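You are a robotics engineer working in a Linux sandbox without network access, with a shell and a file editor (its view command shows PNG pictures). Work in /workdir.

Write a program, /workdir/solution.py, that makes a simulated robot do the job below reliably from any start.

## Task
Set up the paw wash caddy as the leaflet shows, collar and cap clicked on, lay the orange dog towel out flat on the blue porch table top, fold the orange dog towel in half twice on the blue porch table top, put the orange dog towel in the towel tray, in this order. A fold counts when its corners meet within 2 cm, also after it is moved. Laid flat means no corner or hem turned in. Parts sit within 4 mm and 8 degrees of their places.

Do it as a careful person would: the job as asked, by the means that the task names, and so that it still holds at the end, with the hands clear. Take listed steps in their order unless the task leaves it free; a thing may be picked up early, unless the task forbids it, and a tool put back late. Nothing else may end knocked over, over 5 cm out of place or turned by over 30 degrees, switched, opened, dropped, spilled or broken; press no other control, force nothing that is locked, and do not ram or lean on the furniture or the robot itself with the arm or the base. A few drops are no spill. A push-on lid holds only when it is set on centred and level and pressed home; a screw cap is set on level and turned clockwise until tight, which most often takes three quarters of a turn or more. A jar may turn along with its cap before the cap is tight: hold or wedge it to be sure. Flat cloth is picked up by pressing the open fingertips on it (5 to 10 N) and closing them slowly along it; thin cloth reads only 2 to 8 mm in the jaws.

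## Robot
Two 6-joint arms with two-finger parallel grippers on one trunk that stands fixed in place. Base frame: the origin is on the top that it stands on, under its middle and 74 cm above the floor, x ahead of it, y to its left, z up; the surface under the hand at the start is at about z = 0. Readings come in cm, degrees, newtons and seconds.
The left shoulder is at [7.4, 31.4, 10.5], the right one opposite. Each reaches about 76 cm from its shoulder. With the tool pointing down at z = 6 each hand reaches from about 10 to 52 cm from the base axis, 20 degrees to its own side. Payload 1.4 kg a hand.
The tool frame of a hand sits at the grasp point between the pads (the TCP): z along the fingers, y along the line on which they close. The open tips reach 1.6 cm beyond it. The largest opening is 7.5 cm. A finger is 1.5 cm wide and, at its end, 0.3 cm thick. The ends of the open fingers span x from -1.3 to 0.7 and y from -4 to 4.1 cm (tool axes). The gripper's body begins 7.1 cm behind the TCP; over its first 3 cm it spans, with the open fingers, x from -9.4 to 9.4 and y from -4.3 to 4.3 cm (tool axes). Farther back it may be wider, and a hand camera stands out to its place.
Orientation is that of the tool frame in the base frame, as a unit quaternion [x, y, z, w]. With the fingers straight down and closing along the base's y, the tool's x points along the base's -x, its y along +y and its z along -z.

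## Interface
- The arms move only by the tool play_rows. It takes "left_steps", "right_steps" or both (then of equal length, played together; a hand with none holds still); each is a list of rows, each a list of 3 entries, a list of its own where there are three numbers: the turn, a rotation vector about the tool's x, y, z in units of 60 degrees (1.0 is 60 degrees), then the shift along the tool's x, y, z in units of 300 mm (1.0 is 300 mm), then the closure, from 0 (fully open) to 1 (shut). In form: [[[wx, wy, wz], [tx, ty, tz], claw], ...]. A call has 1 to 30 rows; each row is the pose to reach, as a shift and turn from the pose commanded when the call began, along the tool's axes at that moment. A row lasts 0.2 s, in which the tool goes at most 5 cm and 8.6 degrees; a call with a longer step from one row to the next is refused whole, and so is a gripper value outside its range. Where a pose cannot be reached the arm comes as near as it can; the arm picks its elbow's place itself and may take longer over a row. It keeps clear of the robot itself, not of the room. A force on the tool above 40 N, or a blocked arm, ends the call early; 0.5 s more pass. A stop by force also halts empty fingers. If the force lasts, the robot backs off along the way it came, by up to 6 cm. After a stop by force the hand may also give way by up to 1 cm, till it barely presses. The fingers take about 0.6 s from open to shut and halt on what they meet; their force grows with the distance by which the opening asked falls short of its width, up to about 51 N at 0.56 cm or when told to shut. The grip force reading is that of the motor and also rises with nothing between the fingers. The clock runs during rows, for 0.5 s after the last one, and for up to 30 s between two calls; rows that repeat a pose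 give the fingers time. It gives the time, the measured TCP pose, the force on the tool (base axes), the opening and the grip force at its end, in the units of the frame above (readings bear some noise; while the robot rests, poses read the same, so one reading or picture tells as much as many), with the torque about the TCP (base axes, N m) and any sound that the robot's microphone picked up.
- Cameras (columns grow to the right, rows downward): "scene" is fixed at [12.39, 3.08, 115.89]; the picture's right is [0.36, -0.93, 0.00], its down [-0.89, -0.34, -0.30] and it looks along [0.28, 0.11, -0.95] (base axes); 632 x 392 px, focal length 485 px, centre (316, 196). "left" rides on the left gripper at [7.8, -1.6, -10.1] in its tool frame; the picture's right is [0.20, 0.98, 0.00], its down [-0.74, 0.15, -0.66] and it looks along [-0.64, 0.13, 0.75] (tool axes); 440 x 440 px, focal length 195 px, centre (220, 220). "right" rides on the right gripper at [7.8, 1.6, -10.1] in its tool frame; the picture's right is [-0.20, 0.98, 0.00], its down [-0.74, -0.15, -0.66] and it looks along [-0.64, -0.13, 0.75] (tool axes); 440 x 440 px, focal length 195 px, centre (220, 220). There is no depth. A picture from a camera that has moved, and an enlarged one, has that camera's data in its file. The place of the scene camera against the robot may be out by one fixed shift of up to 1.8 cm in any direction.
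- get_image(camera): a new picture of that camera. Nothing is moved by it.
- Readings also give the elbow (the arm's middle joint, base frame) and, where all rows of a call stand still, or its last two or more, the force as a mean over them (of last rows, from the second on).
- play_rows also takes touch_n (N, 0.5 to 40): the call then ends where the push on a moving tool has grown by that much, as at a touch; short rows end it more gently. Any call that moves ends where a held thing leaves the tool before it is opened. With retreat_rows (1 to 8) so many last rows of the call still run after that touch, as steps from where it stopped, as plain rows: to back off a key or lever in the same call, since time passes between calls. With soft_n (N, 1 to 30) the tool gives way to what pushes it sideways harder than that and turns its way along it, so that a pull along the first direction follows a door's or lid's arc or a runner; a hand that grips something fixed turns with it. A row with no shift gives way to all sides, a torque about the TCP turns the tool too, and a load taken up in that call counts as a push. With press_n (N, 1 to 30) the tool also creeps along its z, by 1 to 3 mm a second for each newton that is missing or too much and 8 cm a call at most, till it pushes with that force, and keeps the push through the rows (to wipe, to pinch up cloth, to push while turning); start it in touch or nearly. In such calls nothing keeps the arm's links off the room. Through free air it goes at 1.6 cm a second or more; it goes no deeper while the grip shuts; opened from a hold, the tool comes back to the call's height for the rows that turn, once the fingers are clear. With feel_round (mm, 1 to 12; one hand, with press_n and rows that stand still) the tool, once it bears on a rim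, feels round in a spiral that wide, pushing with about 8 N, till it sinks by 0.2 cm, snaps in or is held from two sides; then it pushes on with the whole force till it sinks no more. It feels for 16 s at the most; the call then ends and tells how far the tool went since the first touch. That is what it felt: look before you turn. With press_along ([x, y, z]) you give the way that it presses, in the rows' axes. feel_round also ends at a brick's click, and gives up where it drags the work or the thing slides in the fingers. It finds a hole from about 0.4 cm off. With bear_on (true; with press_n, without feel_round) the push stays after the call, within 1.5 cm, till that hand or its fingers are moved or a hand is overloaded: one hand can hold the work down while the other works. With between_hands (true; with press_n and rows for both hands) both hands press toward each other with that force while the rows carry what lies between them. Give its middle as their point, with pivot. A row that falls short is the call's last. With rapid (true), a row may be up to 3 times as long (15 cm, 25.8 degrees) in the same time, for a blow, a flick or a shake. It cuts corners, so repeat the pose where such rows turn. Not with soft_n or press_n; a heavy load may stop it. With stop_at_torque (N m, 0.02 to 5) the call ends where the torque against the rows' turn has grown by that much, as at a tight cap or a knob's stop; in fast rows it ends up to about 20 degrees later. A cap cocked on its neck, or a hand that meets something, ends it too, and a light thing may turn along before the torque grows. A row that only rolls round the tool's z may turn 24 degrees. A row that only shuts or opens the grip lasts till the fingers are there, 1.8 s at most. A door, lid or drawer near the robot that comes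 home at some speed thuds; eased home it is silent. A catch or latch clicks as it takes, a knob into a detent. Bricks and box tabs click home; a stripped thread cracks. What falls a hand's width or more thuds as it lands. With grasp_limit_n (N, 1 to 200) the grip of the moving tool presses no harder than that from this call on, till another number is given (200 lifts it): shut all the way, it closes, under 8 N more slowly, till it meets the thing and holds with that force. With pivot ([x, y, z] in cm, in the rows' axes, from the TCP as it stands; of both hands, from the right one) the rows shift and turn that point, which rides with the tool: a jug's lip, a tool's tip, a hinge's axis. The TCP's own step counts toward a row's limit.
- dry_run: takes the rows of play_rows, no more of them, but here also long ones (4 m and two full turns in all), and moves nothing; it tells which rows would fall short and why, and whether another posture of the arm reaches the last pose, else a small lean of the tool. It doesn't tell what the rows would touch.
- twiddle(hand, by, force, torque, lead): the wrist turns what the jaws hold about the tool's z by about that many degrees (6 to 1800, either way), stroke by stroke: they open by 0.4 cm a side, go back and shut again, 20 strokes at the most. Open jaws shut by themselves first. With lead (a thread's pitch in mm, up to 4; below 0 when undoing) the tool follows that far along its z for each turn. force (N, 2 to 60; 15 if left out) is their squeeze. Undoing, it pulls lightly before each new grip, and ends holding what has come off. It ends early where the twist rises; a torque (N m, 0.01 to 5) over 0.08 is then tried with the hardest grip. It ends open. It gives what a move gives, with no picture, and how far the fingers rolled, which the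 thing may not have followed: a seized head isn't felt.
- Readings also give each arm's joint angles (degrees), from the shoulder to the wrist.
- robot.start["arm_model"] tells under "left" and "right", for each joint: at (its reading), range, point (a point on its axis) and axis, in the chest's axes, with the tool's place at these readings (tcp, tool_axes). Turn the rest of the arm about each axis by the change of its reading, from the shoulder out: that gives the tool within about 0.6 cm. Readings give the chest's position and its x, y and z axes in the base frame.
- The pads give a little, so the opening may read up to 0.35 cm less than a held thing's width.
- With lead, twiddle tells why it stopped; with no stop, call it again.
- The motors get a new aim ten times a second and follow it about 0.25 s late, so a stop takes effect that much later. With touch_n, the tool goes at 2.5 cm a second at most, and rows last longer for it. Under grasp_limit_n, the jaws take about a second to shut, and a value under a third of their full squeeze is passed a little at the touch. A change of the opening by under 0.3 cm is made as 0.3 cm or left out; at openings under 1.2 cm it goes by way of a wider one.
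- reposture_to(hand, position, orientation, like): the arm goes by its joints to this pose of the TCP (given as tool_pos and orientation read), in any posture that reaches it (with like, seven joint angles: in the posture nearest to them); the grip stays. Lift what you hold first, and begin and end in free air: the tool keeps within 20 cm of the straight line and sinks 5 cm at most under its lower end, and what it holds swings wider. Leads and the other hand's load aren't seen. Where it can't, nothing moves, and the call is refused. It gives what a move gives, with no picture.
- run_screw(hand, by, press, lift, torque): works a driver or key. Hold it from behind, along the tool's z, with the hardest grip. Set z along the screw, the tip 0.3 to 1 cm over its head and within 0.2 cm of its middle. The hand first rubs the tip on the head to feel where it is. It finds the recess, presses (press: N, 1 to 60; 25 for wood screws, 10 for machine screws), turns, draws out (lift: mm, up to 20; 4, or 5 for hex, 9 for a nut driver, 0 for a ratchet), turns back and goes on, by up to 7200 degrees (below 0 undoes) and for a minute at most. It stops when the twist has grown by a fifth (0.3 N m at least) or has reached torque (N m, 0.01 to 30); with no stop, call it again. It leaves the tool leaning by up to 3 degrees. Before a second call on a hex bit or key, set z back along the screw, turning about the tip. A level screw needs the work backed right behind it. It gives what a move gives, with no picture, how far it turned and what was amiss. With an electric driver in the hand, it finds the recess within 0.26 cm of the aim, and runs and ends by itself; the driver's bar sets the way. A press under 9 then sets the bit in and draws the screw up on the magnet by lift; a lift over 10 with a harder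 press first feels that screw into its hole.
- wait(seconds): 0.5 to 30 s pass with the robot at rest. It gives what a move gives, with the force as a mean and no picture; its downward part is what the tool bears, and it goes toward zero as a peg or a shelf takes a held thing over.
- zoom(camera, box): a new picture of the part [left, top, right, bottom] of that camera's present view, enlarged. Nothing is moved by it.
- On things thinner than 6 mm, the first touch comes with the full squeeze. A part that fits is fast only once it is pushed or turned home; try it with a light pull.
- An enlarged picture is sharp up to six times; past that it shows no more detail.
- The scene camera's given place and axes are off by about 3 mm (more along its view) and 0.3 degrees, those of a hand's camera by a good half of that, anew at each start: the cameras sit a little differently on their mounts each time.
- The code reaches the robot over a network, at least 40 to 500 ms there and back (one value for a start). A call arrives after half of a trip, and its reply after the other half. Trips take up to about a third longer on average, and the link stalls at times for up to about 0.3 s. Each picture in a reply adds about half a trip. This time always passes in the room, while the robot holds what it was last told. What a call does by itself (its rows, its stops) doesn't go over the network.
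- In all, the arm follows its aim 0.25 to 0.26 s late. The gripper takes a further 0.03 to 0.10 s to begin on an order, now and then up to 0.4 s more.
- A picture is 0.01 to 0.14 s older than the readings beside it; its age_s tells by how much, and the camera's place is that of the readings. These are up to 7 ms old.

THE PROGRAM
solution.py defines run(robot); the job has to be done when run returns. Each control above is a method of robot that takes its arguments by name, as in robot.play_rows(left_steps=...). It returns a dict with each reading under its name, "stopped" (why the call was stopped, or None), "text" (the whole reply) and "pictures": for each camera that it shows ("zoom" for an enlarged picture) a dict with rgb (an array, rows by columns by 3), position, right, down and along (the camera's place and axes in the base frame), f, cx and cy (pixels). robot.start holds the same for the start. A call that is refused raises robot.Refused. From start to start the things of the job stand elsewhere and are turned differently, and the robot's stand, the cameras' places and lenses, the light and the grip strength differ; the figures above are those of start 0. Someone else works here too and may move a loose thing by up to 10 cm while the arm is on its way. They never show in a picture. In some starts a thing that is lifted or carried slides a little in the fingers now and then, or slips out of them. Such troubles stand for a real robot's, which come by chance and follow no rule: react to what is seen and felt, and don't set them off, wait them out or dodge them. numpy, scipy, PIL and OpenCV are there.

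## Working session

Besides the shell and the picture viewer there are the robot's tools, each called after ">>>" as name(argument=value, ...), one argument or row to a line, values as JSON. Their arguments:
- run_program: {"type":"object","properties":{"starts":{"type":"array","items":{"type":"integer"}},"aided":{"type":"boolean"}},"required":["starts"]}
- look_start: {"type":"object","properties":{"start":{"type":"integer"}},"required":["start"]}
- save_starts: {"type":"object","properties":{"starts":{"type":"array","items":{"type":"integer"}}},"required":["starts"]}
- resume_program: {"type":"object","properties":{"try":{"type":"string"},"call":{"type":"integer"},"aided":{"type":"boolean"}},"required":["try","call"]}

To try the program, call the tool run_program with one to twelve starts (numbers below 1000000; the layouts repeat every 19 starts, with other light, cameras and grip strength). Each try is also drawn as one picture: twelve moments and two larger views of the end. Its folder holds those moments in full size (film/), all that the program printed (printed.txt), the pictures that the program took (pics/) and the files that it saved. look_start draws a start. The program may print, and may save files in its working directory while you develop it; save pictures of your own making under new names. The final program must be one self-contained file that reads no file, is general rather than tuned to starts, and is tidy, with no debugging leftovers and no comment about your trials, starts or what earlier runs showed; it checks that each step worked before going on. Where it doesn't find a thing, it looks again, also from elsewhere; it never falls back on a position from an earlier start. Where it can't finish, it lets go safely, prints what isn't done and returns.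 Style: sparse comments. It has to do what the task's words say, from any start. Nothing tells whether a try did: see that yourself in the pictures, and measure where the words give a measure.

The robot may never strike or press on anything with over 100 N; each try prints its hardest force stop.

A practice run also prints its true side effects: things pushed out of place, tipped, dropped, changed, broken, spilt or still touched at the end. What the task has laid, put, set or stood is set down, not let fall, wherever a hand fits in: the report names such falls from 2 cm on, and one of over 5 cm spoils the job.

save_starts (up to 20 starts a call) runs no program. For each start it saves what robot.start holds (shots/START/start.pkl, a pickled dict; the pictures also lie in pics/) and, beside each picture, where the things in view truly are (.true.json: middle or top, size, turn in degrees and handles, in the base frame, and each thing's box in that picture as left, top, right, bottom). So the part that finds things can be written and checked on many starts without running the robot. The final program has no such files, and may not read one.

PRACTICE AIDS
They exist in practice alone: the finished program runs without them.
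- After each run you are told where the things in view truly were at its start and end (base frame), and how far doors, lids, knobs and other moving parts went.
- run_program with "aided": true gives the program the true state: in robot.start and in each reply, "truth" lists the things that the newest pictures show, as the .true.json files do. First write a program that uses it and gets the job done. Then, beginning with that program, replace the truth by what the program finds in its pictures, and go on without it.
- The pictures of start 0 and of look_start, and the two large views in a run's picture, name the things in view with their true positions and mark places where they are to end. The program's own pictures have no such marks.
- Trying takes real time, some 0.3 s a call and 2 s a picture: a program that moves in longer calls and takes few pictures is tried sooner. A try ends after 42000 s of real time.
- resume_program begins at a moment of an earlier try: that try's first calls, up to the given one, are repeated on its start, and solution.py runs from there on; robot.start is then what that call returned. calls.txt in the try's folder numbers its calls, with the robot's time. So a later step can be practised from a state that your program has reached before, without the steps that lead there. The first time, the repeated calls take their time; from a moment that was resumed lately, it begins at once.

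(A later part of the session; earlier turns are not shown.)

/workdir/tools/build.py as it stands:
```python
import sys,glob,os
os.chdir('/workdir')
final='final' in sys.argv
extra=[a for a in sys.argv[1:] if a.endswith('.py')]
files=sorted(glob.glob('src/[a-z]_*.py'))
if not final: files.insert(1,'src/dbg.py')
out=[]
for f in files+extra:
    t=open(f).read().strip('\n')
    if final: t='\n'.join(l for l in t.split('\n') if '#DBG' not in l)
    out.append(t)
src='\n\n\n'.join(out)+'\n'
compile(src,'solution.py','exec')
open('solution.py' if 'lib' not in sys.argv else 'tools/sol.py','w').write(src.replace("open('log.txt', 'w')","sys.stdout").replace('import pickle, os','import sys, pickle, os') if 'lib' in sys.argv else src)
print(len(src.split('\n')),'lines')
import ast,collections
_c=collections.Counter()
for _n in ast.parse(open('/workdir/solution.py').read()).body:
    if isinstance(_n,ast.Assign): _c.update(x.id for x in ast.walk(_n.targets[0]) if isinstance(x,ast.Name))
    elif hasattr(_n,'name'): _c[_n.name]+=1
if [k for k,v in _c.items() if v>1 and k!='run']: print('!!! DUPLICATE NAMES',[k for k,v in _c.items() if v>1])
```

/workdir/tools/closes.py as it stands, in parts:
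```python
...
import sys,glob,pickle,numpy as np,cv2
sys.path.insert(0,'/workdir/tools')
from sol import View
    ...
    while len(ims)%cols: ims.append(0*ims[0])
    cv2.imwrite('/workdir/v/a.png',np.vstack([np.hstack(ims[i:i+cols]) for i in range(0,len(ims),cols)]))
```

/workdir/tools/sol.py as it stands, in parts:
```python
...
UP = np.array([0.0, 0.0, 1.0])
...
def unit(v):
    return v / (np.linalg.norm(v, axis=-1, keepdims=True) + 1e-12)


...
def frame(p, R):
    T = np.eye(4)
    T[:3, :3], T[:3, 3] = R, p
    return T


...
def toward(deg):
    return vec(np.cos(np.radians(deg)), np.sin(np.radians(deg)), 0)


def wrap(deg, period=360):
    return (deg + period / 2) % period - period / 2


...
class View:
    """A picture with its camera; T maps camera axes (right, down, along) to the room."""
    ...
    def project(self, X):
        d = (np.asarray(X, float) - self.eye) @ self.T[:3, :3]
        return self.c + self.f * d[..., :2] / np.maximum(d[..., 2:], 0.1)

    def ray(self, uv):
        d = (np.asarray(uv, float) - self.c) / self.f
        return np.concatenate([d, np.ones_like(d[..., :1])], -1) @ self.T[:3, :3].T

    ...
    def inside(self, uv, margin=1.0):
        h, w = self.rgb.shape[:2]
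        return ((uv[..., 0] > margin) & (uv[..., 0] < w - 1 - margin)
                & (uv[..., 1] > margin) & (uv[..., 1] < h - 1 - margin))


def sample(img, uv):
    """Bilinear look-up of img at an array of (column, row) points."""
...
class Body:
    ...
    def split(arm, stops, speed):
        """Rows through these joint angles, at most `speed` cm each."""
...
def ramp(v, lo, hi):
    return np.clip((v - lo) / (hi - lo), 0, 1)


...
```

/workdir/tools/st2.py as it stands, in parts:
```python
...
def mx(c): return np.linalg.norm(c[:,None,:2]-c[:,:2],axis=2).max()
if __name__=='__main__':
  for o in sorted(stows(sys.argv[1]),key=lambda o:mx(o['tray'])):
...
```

```bash
cd /workdir && cat > tools/rv.py <<'EOF'
import sys, glob, pickle, numpy as np, cv2
sys.path.insert(0,'/workdir/tools')
from sol import *
def load(kind):
    out=[]
    for f in sorted(glob.glob('/workdir/runs/1[4-9][0-9]_*/d*_round_%s.pkl'%kind)):
        d=pickle.load(open(f,'rb')); d['name']=f.split('/')[-2][-3:]+'/'+f.split('/')[-1][1:5]; d['kind']=f.split('round_')[1][:-4]
        d['V']=[View(cv2.imdecode(v[2],1),v[3],v[4],v[5]) for v in d['views']]
        d['ae']=[(v[0],v[1]) for v in d['views']]
        C=d['C']
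        if 'half' in d['kind']:
            k=np.argsort(np.linalg.norm(C[:,:2]-d['c'][:2],axis=1))[:2]; C=C[k]
        d['K']=C[np.argsort(C[:,2])]
        d['max']=np.linalg.norm(C[:,None,:2]-C[:,:2],axis=2).max()
        out.append(d)
    return out
if __name__=='__main__':
    D=load(sys.argv[1]); 
    for i,d in enumerate(D): print(i,d['name'],round(d['max'],2),d['ae'],d['K'][:,2])
    rows=[]
    for i in map(int,sys.argv[2:]):
        d=D[i]; row=[]
        for ae,v in list(zip(d['ae'],d['V'])):
            if ae[0] in (-90,90) and len(d['V'])>6 or ae[0] in (22,-22) and len(d['V'])>6: continue
            m=v.project(d['K'].mean(0)); r=3.6*v.f/np.linalg.norm(d['K'].mean(0)-v.eye)
            im=cv2.getRectSubPix(v.rgb,(int(2*r),int(2*r)),tuple(map(float,m)))
            im=cv2.resize(im,(250,250),interpolation=cv2.INTER_CUBIC)[::-1,::-1,::-1].copy()
            cv2.putText(im,'%d %s %.1f'%(i,ae,d['max']),(2,12),0,0.45,(0,255,255),1)
            row.append(im)
        rows.append(np.hstack((row+[0*row[0]]*7)[:7]))
    if rows: cv2.imwrite('/workdir/v/a.png',np.vstack(rows))
EOF
python3 tools/build.py lib && python3 tools/rv.py tray 0 1 2 3 4 5
```

```text
2781 lines
0 134/0742 2.55 [(0, 85), (0, 55), (-90, 33), (-68, 33), (-45, 33), (-22, 33), (0, 33), (22, 33), (45, 33), (68, 33)] [1.3 1.8 2.1 2.4]
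1 142/0644 2.83 [(0, 85), (0, 55), (-90, 33), (-68, 33), (-45, 33), (-22, 33), (0, 33), (22, 33), (45, 33)] [0.7 1.4 1.8 2.5]
2 142/0879 3.34 [(0, 85), (0, 55), (-90, 33), (-68, 33), (-45, 33), (-22, 33), (0, 33), (22, 33), (45, 33)] [0.7 1.7 2.1 3.3]
3 144/0751 1.97 [(0, 85), (0, 55), (-90, 33), (-68, 33), (-45, 33), (-22, 33), (0, 33), (22, 33), (45, 33), (68, 33)] [1.1 1.6 2.2 2.6]
4 145/0499 1.89 [(0, 85), (0, 55), (-90, 33), (-68, 33), (-45, 33), (-22, 33), (0, 33), (22, 33), (45, 33), (68, 33)] [0.8 1.5 1.8 3.1]
5 145/0739 1.63 [(0, 85), (0, 55), (-90, 33), (-68, 33), (-45, 33), (-22, 33), (0, 33), (22, 33), (45, 33), (68, 33)] [0.7 1.2 2.3 2.8]
6 147/0584 2.47 [(0, 85), (0, 55), (-90, 33), (-68, 33), (-45, 33), (-22, 33), (0, 33), (22, 33), (45, 33), (68, 33)] [0.7 1.3 1.8 2.7]
7 148/0580 2.43 [(0, 85), (0, 55), (-90, 33), (-68, 33), (-45, 33), (-22, 33), (0, 33), (22, 33), (45, 33), (68, 33)] [0.7 0.9 1.3 2.2]
8 148/0783 2.24 [(0, 85), (0, 55), (-90, 33), (-68, 33), (-45, 33), (-22, 33), (0, 33), (22, 33), (45, 33), (68, 33)] [0.7 0.9 1.6 2.8]
9 148/0962 1.68 [(0, 85), (0, 55), (-90, 33), (-68, 33), (-45, 33), (-22, 33), (0, 33), (22, 33), (45, 33), (68, 33)] [0.7 1.5 2.1 2.6]
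10 149/0620 2.12 [(0, 85), (0, 55), (-90, 33), (-68, 33), (-45, 33), (-22, 33), (0, 33), (22, 33), (45, 33)] [0.7 1.3 1.8 2.5]
11 149/0814 2.37 [(0, 85), (0, 55), (-90, 33), (-68, 33), (-45, 33), (-22, 33), (0, 33), (22, 33), (45, 33)] [0.8 1.2 1.7 3.1]
12 149/1052 3.06 [(0, 85), (0, 55), (-90, 33), (-68, 33), (-45, 33), (-22, 33), (0, 33), (22, 33), (45, 33)] [0.8 1.9 2.1 2.2]
13 150/0857 5.39 [(0, 85), (0, 55), (-90, 33), (-68, 33), (-45, 33), (-22, 33), (0, 33), (22, 33), (45, 33)] [0.9 1.9 2.1 2.9]
14 151/0531 4.59 [(0, 85), (0, 55), (-90, 33), (-68, 33), (-45, 33), (-22, 33), (0, 33), (22, 33), (45, 33), (68, 33)] [0.8 0.8 1.5 2.7]
15 151/0766 1.98 [(0, 85), (0, 55), (-90, 33), (-68, 33), (-45, 33), (-22, 33), (0, 33), (22, 33), (45, 33)] [0.7 1.2 1.8 3. ]
16 152/0769 2.64 [(0, 55), (-90, 33), (-68, 33), (-45, 33), (-22, 33), (0, 33), (22, 33), (45, 33), (68, 33)] [0.7 1.3 1.8 2.1]
17 153/0588 2.51 [(0, 85), (0, 55), (-90, 33), (-68, 33), (-45, 33), (-22, 33), (0, 33), (22, 33), (45, 33), (68, 33)] [0.7 1.4 2.1 3.3]
18 153/0782 0.81 [(0, 85), (0, 55), (-90, 33), (-68, 33), (-45, 33), (-22, 33), (0, 33), (22, 33), (45, 33), (68, 33)] [0.7 1.3 2.  2.5]
```

View /workdir/v/a.png

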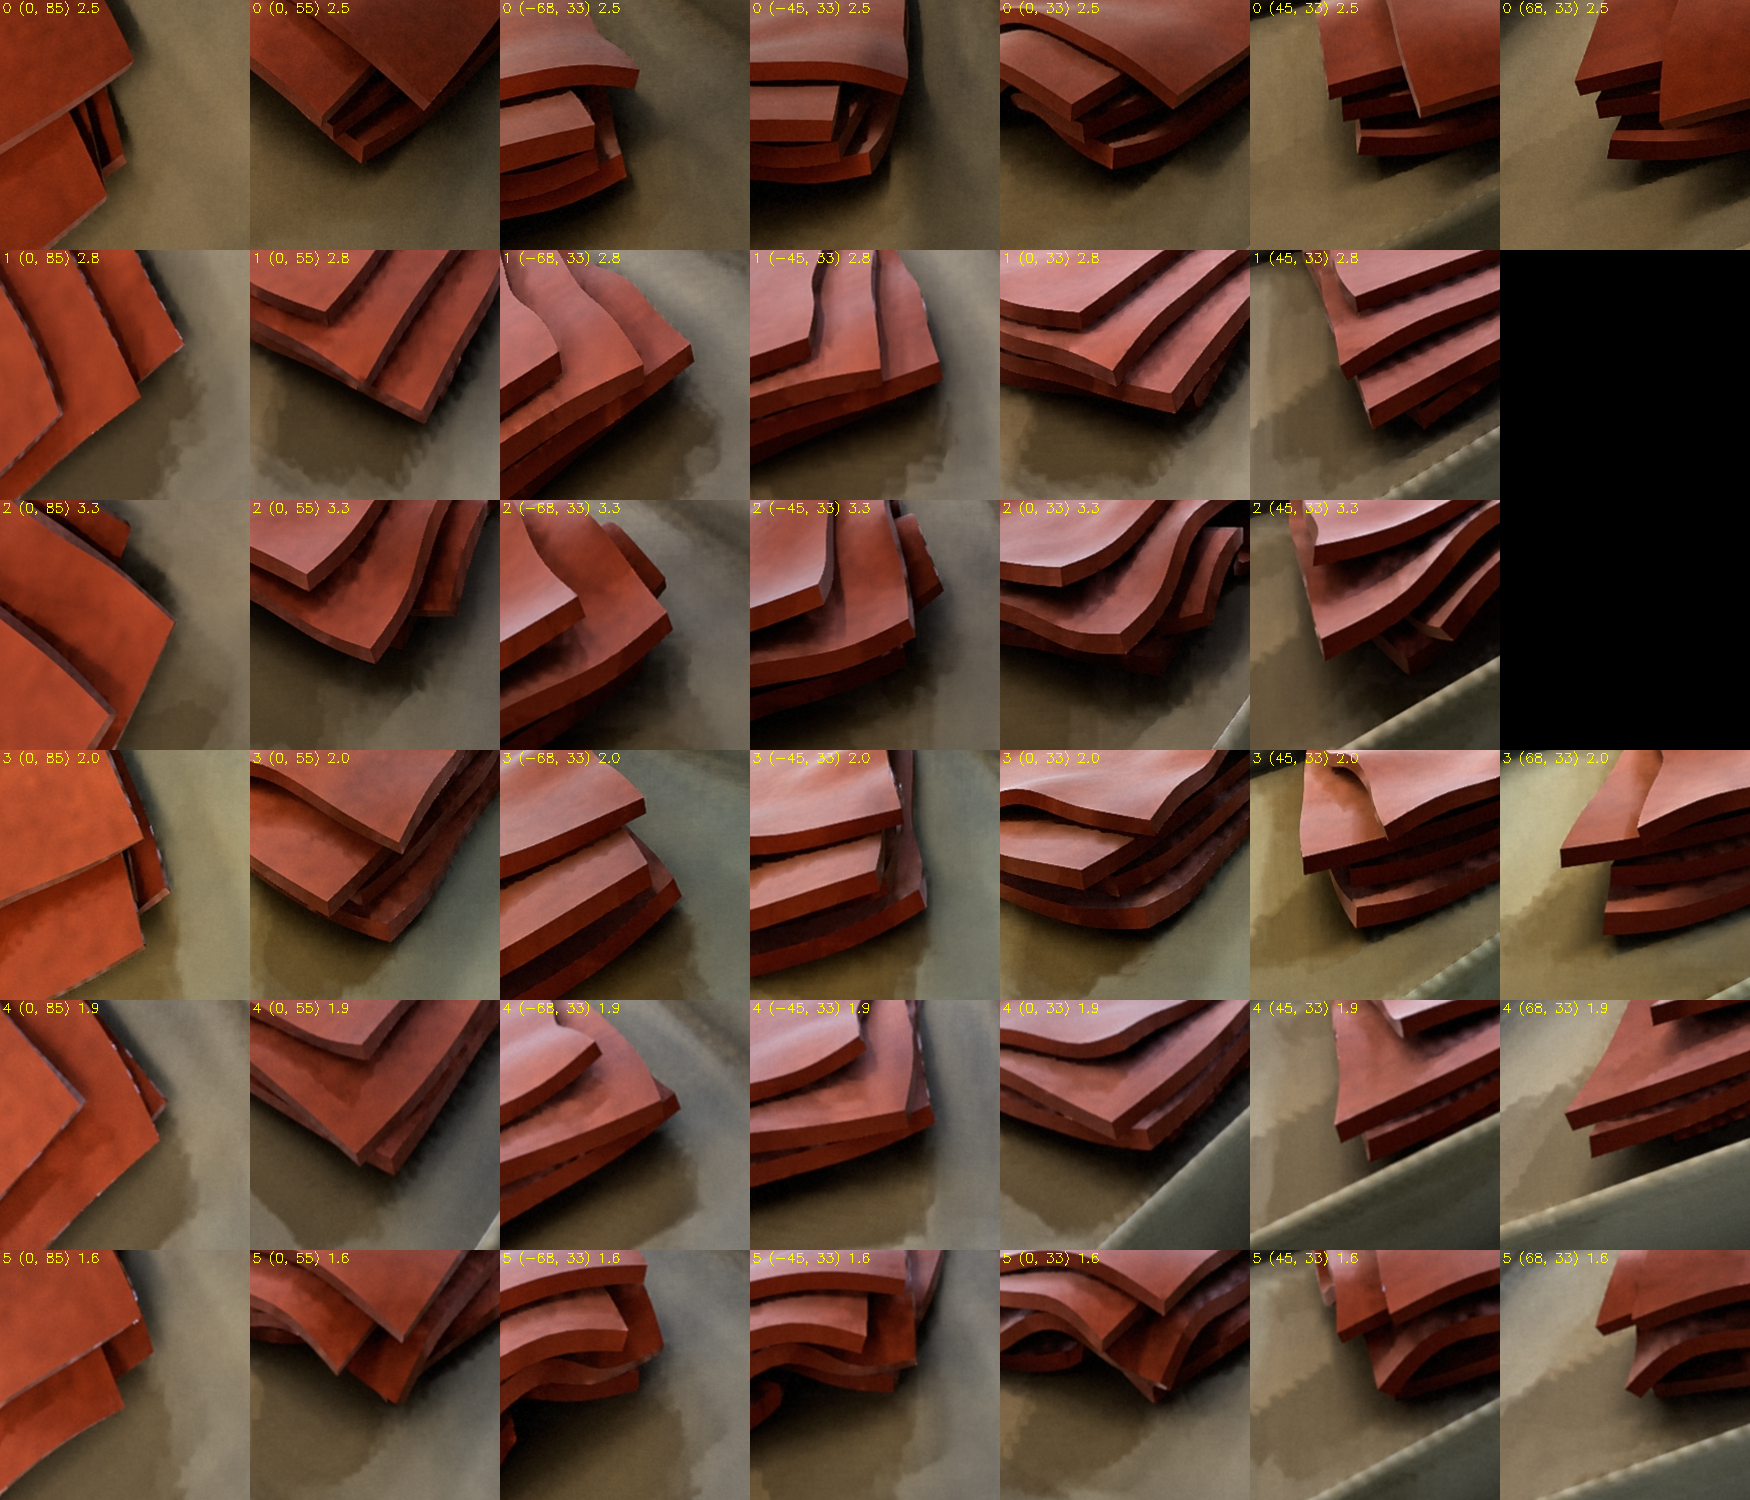

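```bash
cd /workdir && cat > tools/cv1.py <<'EOF'
import sys; sys.path.insert(0,'/workdir/tools')
from rv import *
PX, HALF, N = 22, 4.5, 48
def kern(theta, lo, hi, s=1.0):
    r=int(max(abs(lo),abs(hi))+3); y,x=np.mgrid[-r:r+1,-r:r+1]
    t,n=x*np.cos(theta)+y*np.sin(theta), y*np.cos(theta)-x*np.sin(theta)
    k=ramp(t,lo-0.5,lo+0.5)*ramp(t,hi+0.5,hi-0.5)*n*np.exp(-n*n/2/s/s)
    k=np.maximum(k,0)/np.maximum(k,0).sum()+np.minimum(k,0)/-np.minimum(k,0).sum()
    return np.float32(k)
ANG=np.arange(N)*2*np.pi/N
def facing(view,c,inward):
    z=unit(c-view.eye); x=unit(np.cross(z,UP+0.3*toward(inward)*(z[2]<-0.95))); R=np.c_[x,np.cross(z,x),z]
    n=int(2*HALF*PX); new=View(None,frame(view.eye,R),PX*np.linalg.norm(c-view.eye),(n/2,n/2))
    uv=view.project(view.eye+new.ray(np.dstack(np.meshgrid(np.arange(n),np.arange(n))))*10)
    k=view.f/new.f
    new.rgb=sample(cv2.GaussianBlur(np.float32(view.rgb),(0,0),0.35*k),uv)
    return new
def strength(L,k,s0=0.1):
    g=np.linalg.norm(cv2.filter2D(L,-1,k),axis=2); return g/(g+s0)
def shift(M,d):
    return cv2.warpAffine(M,np.float32([[1,0,-d[0]],[0,1,-d[1]]]),M.shape[::-1])
def response(v,c,inward,P):
    l=np.log(v.rgb+8); L=np.dstack([l[...,0],P['ch']*(l[...,0]-l[...,1])])
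    H=np.array([strength(L,kern(t,P['lo']*PX,P['len']*PX),P['s0']) for t in ANG])
    H=H-P['kap']*np.roll(H,N//2,0)
    up=v.project(c+0.225*UP)-v.project(c); h=np.linalg.norm(up)
    hems=[]
    for s in (1,-1):
        ways=np.array([toward(inward+45*s+a)+b*UP for a in range(-20,21,5) for b in np.linspace(-P['sl'],P['sl'],11)])
        d=v.project(c+0.5*ways)-v.project(c); ks=np.unique(np.rint(np.arctan2(d[:,1],d[:,0])/ANG[1]).astype(int)%N)
        vis=ramp(unit(v.eye-c)@-toward(inward-45*s),0.1,0.35)*(h>1.5)
        hems.append(np.max([(shift(H[k],up)+vis*P['bot']*shift(H[k],-up))/(1+vis*P['bot']) for k in ks],0))
    if h>1.5:
        Vv=np.max([strength(L,kern(np.pi/2+t,-h+0.5,h-0.5),P['s0'])-P['vk']*np.max([shift(strength(L,kern(np.pi/2+t,-h/2,h/2),P['s0']),s*1.8*h*np.array([-np.sin(t),np.cos(t)])) for s in (1,-1)],0) for t in (-0.3,-0.15,0,0.15,0.3)],0)
    else: Vv=np.minimum(*hems)
    return hems[0],hems[1],Vv
P=dict(ch=1.0,lo=0.08,len=0.7,s0=0.12,kap=0.6,sl=0.6,bot=1.0,vk=0.4)
if __name__=='__main__':
    D=load(sys.argv[1]); rows=[]
    for i in map(int,sys.argv[2:]):
        d=D[i]; row=[];row2=[]; c=d['c']
        for ae,v in list(zip(d['ae'],d['V'])):
            if ae[0] in (-90,90) and len(d['V'])>6 or ae[0] in (22,-22) and len(d['V'])>6: continue
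            v=facing(v,c,d['inward']); A,B,Vv=response(v,c,d['inward'],P)
            R=(np.minimum(A,B)+(A+B)/2+Vv)/3
            im=np.uint8(np.clip(v.rgb[...,::-1]*1.3,0,255)).copy()
            m=(R==ndimage.maximum_filter(R,7))&(R>0.25)
            for y,x in zip(*np.nonzero(m)): cv2.circle(im,(int(x),int(y)),int(1+(R[y,x]-0.25)*25),(0,255,0),1)
            row.append(im); row2.append(cv2.cvtColor(np.uint8(np.clip(R*450,0,255)),cv2.COLOR_GRAY2BGR))
        for r in (row,row2): rows.append(np.hstack((r+[0*r[0]]*7)[:7]))
    cv2.imwrite('/workdir/v/a.png',cv2.resize(np.vstack(rows),None,fx=1.2,fy=1.2))
EOF
time python3 tools/cv1.py tray 0 1 3
```

```text
real	0m4.767s
user	0m4.752s
sys	0m0.197s
```

View /workdir/v/a.png

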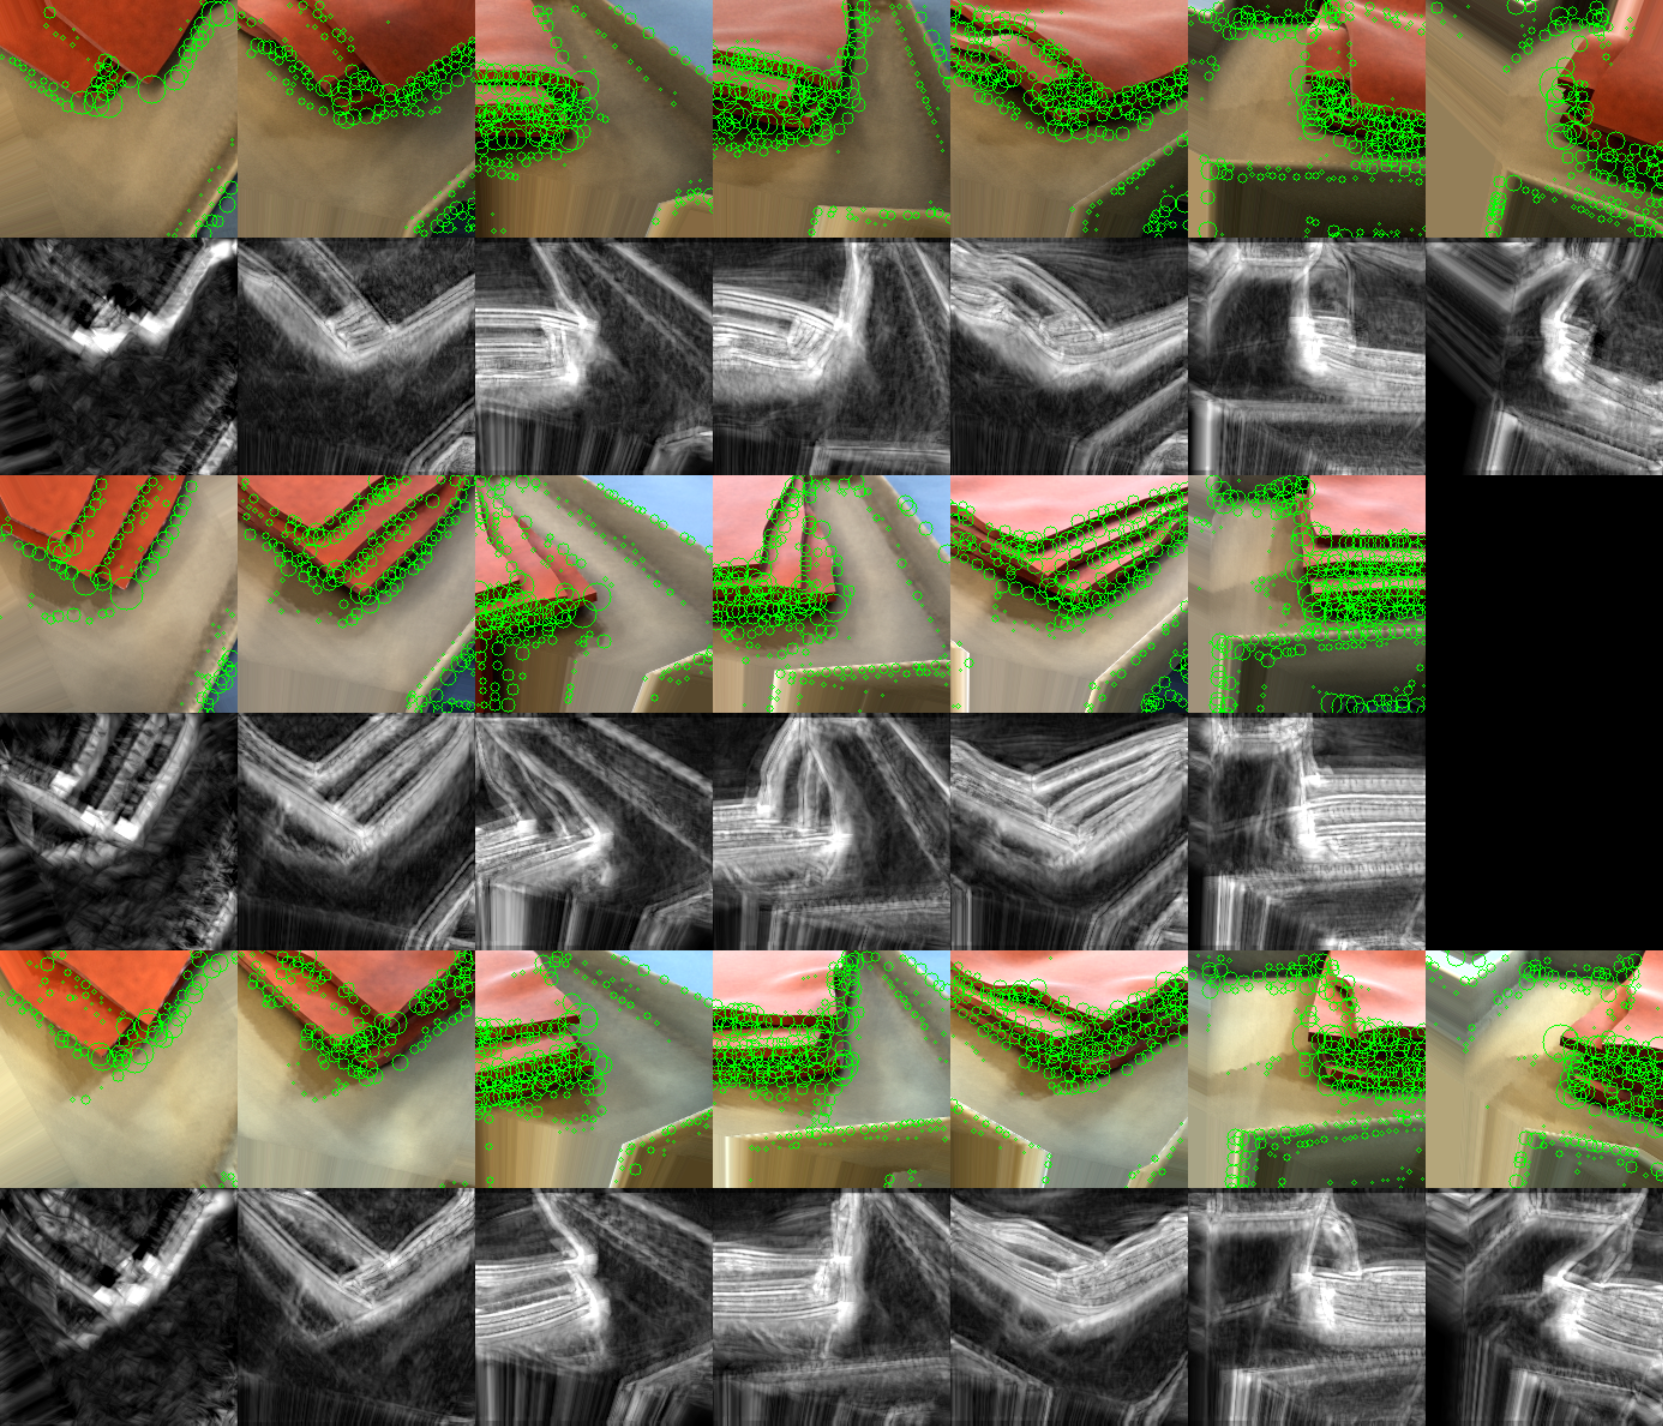

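```bash
cd /workdir && cat > tools/cv2_.py <<'EOF'
import sys; sys.path.insert(0,'/workdir/tools')
from rv import *
PX, HALF, N = 30, 3.8, 24
def facing(view,c,inward):
    z=unit(c-view.eye); x=unit(np.cross(z,UP+0.3*toward(inward)*(z[2]<-0.95))); R=np.c_[x,np.cross(z,x),z]
    n=int(2*HALF*PX); new=View(None,frame(view.eye,R),PX*np.linalg.norm(c-view.eye),(n/2,n/2))
    uv=view.project(view.eye+new.ray(np.dstack(np.meshgrid(np.arange(n),np.arange(n))))*10)
    k=view.f/new.f
    new.rgb=sample(cv2.GaussianBlur(np.float32(view.rgb),(0,0),0.25*k),uv)
    new.valid=view.inside(uv,2)
    return new
def edges(v,P):
    l=np.log(v.rgb+P['dark'])
    L=np.dstack([l[...,0],P['g']*l[...,1:].mean(2),P['ch']*(l[...,0]-l[...,1:].mean(2))])
    gx,gy=(ndimage.gaussian_filter(L,(P['s'],P['s'],0),order=o) for o in ((0,1,0),(1,0,0)))
    J=((gx+1j*gy)**2).sum(2); m=np.sqrt(np.abs(J)); phi=np.angle(J)/2
    uv=np.dstack(np.meshgrid(*[np.arange(len(m))]*2)); n=np.dstack([np.cos(phi),np.sin(phi)])
    side=(sample(m,uv+P['r']*n)+sample(m,uv-P['r']*n))/2
    top=m>=np.maximum(sample(m,uv+n),sample(m,uv-n))
    e=ramp(m-side,P['lo'],P['hi'])*top*ramp(side/m,P['sh'],P['sh']-0.15)
    red=cv2.dilate(np.float32(ramp(cv2.GaussianBlur(l[...,0]-l[...,1],(0,0),1.5),0.25,0.45)),np.ones((5,5)))
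    return e*red*v.valid,phi+np.pi/2
P=dict(dark=10,g=0.5,ch=0.7,s=1.1,r=2.5,lo=0.002,hi=0.008,sh=0.8)
if __name__=='__main__':
    D=load(sys.argv[1]); rows=[]
    for i in map(int,sys.argv[2:]):
        d=D[i]; row=[];row2=[]; c=d['K'].mean(0)
        for ae,v in list(zip(d['ae'],d['V'])):
            if ae[0] in (-90,90) and len(d['V'])>6 or ae[0] in (22,-22) and len(d['V'])>6: continue
            v=facing(v,c,d['inward']); e,phi=edges(v,P)
            row.append(np.uint8(np.clip((v.rgb[...,::-1]/255)**0.7*280,0,255))); row2.append(cv2.cvtColor(np.uint8(e*255),cv2.COLOR_GRAY2BGR))
        for r in (row,row2): rows.append(np.hstack((r+[0*r[0]]*7)[:7]))
    cv2.imwrite('/workdir/v/a.png',np.vstack(rows))
EOF
time python3 tools/cv2_.py tray 0 1 3
```

```text
/workdir/tools/cv2_.py:20: RuntimeWarning: divide by zero encountered in divide
  e=ramp(m-side,P['lo'],P['hi'])*top*ramp(side/m,P['sh'],P['sh']-0.15)
/workdir/tools/cv2_.py:20: RuntimeWarning: invalid value encountered in divide
  e=ramp(m-side,P['lo'],P['hi'])*top*ramp(side/m,P['sh'],P['sh']-0.15)
/workdir/tools/cv2_.py:31: RuntimeWarning: invalid value encountered in cast
  row.append(np.uint8(np.clip((v.rgb[...,::-1]/255)**0.7*280,0,255))); row2.append(cv2.cvtColor(np.uint8(e*255),cv2.COLOR_GRAY2BGR))

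real	0m1.288s
user	0m1.366s
sys	0m0.119s
```

View /workdir/v/a.png

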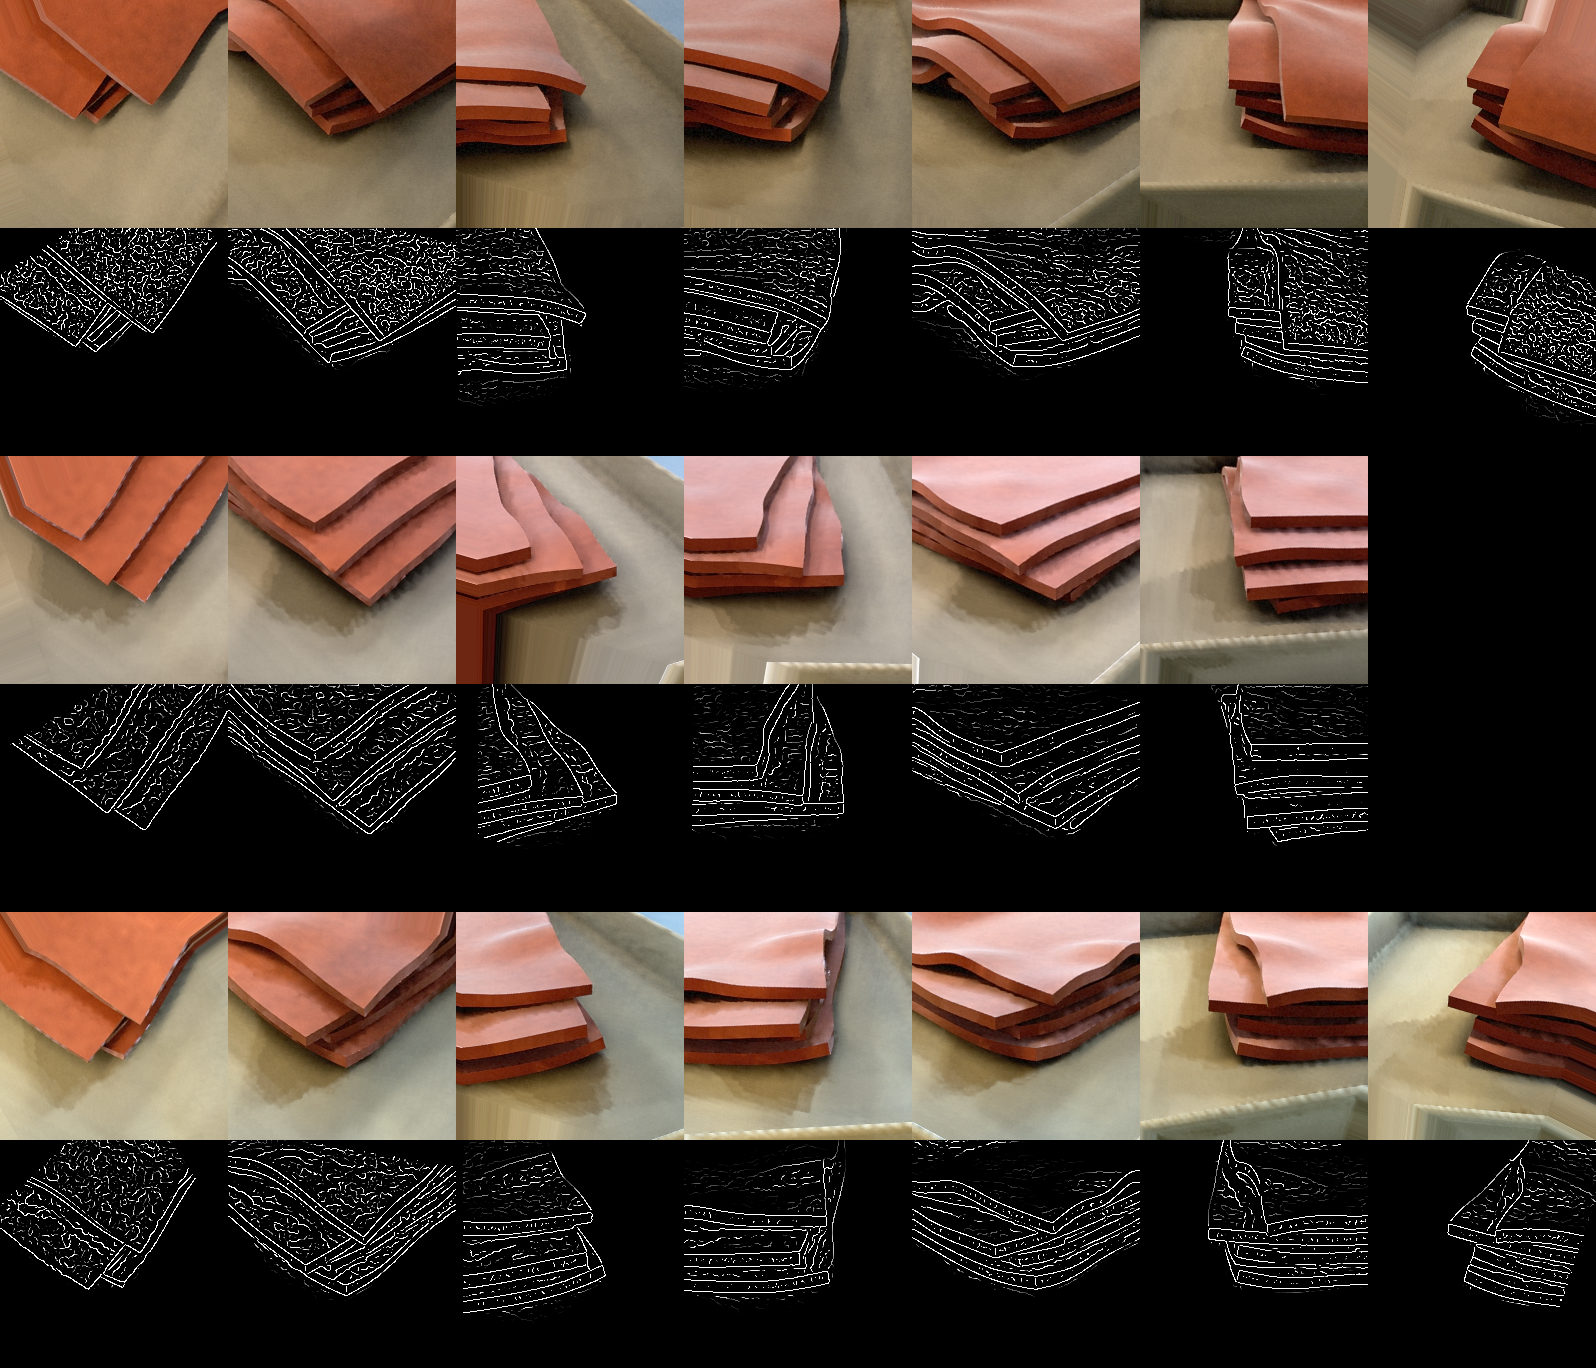

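```bash
cd /workdir && cat > tools/cv3.py <<'EOF'
import sys; sys.path.insert(0,'/workdir/tools')
from rv import *
from cv2_ import facing, PX, HALF
N=48; ANG=np.arange(N)*2*np.pi/N
def edges(v,P):
    l=np.log(v.rgb+P['dark'])
    L=np.dstack([l[...,0],P['g']*l[...,1:].mean(2),P['ch']*(l[...,0]-l[...,1:].mean(2))])
    gx,gy=(ndimage.gaussian_filter(L,(P['s'],P['s'],0),order=o) for o in ((0,1,0),(1,0,0)))
    J=((gx+1j*gy)**2).sum(2); m=np.sqrt(np.abs(J))+1e-6; phi=np.angle(J)/2
    uv=np.dstack(np.meshgrid(*[np.arange(len(m))]*2)); n=np.dstack([np.cos(phi),np.sin(phi)])
    side=(sample(m,uv+P['r']*n)+sample(m,uv-P['r']*n))/2
    top=m>=np.maximum(sample(m,uv+n),sample(m,uv-n))
    e=ramp(m-side,P['lo'],P['hi'])*top*ramp(side/m,P['sh'],P['sh']-0.15)
    red=cv2.dilate(np.float32(ramp(cv2.GaussianBlur(l[...,0]-l[...,1],(0,0),1.5),0.25,0.45)),np.ones((5,5)))
    return e*red*v.valid,phi+np.pi/2
def shift(M,d):
    return cv2.warpAffine(M,np.float32([[1,0,-d[0]],[0,1,-d[1]]]),M.shape[::-1])
def seg(theta,lo,hi):
    r=int(max(abs(lo),abs(hi))+2); y,x=np.mgrid[-r:r+1,-r:r+1]
    t,n=x*np.cos(theta)+y*np.sin(theta), y*np.cos(theta)-x*np.sin(theta)
    k=ramp(t,lo-0.5,lo+0.5)*ramp(t,hi+0.5,hi-0.5)*ramp(np.abs(n),1,0)
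    return np.float32(k/k.sum())
def parts(v,c,inward,P):
    e,phi=edges(v,P)
    O=[cv2.dilate(np.float32(e*np.exp(-(wrap(phi-t,np.pi)/P['da'])**2)),np.ones((3,3))) for t in ANG[:N//2]]*2
    H=np.array([cv2.filter2D(o,-1,seg(t,P['l0']*PX,P['len']*PX)) for o,t in zip(O,ANG)])
    H=H-P['kap']*np.roll(H,N//2,0)
    up=v.project(c+P['h']*UP)-v.project(c); h=np.linalg.norm(up)
    hems=[]
    for s in (1,-1):
        ways=np.array([toward(inward+45*s+a)+b*UP for a in range(-20,21,5) for b in np.linspace(-P['sl'],P['sl'],11)])
        d=v.project(c+0.5*ways)-v.project(c); ks=np.unique(np.rint(np.arctan2(d[:,1],d[:,0])/ANG[1]).astype(int)%N)
        vis=ramp(unit(v.eye-c)@-toward(inward-45*s),0.1,0.35)*(h>2.5)*P['bot']
        hems.append(np.max([(shift(H[k],up)+vis*shift(H[k],-up))/(1+vis) for k in ks],0))
    if h>2.5:
        Vv=[]
        for k in range(N//4-3,N//4+4):
            t=ANG[k]; b=cv2.filter2D(O[k],-1,seg(t,-h/2,h/2)); w=1.8*h*np.array([np.cos(t),np.sin(t)])
            Vv.append(cv2.filter2D(O[k],-1,seg(t,1.5-h,h-1.5))-P['vk']*(shift(b,w)+shift(b,-w))/2)
        Vv=np.max(Vv,0)
    else: Vv=np.minimum(*hems)
    return hems[0],hems[1],Vv
def response(v,c,inward,P):
    A,B,Vv=parts(v,c,inward,P)
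    return (P['wm']*np.minimum(A,B)+P['wa']*(A+B)/2+P['wv']*Vv)/(P['wm']+P['wa']+P['wv'])
P=dict(dark=10,g=0.5,ch=0.7,s=1.1,r=2.5,lo=0.005,hi=0.016,sh=0.8,da=0.25,l0=0.07,len=0.7,kap=0.6,sl=0.6,bot=1.0,vk=0.5,h=0.225,wm=1,wa=1,wv=1)
if __name__=='__main__':
    D=load(sys.argv[1]); rows=[]
    for i in map(int,sys.argv[2:]):
        d=D[i]; row=[];row2=[]; c=d['K'].mean(0)
        for ae,v in list(zip(d['ae'],d['V'])):
            if ae[0] in (-90,90) and len(d['V'])>6 or ae[0] in (22,-22) and len(d['V'])>6: continue
            v=facing(v,c,d['inward']); R=response(v,c,d['inward'],P)
            im=np.uint8(np.clip((v.rgb[...,::-1]/255)**0.7*280,0,255)).copy()
            m=(R==ndimage.maximum_filter(R,9))&(R>0.35)
            for y,x in zip(*np.nonzero(m)): cv2.circle(im,(int(x),int(y)),int(1+(R[y,x]-0.35)*20),(0,255,0),1)
            row.append(im); row2.append(cv2.cvtColor(np.uint8(np.clip(R*330,0,255)),cv2.COLOR_GRAY2BGR))
        for r in (row,row2): rows.append(np.hstack((r+[0*r[0]]*7)[:7]))
    cv2.imwrite('/workdir/v/a.png',np.vstack(rows))
EOF
time python3 tools/cv3.py tray 0 1 3
```

```text
real	0m6.173s
user	0m6.173s
sys	0m0.196s
```

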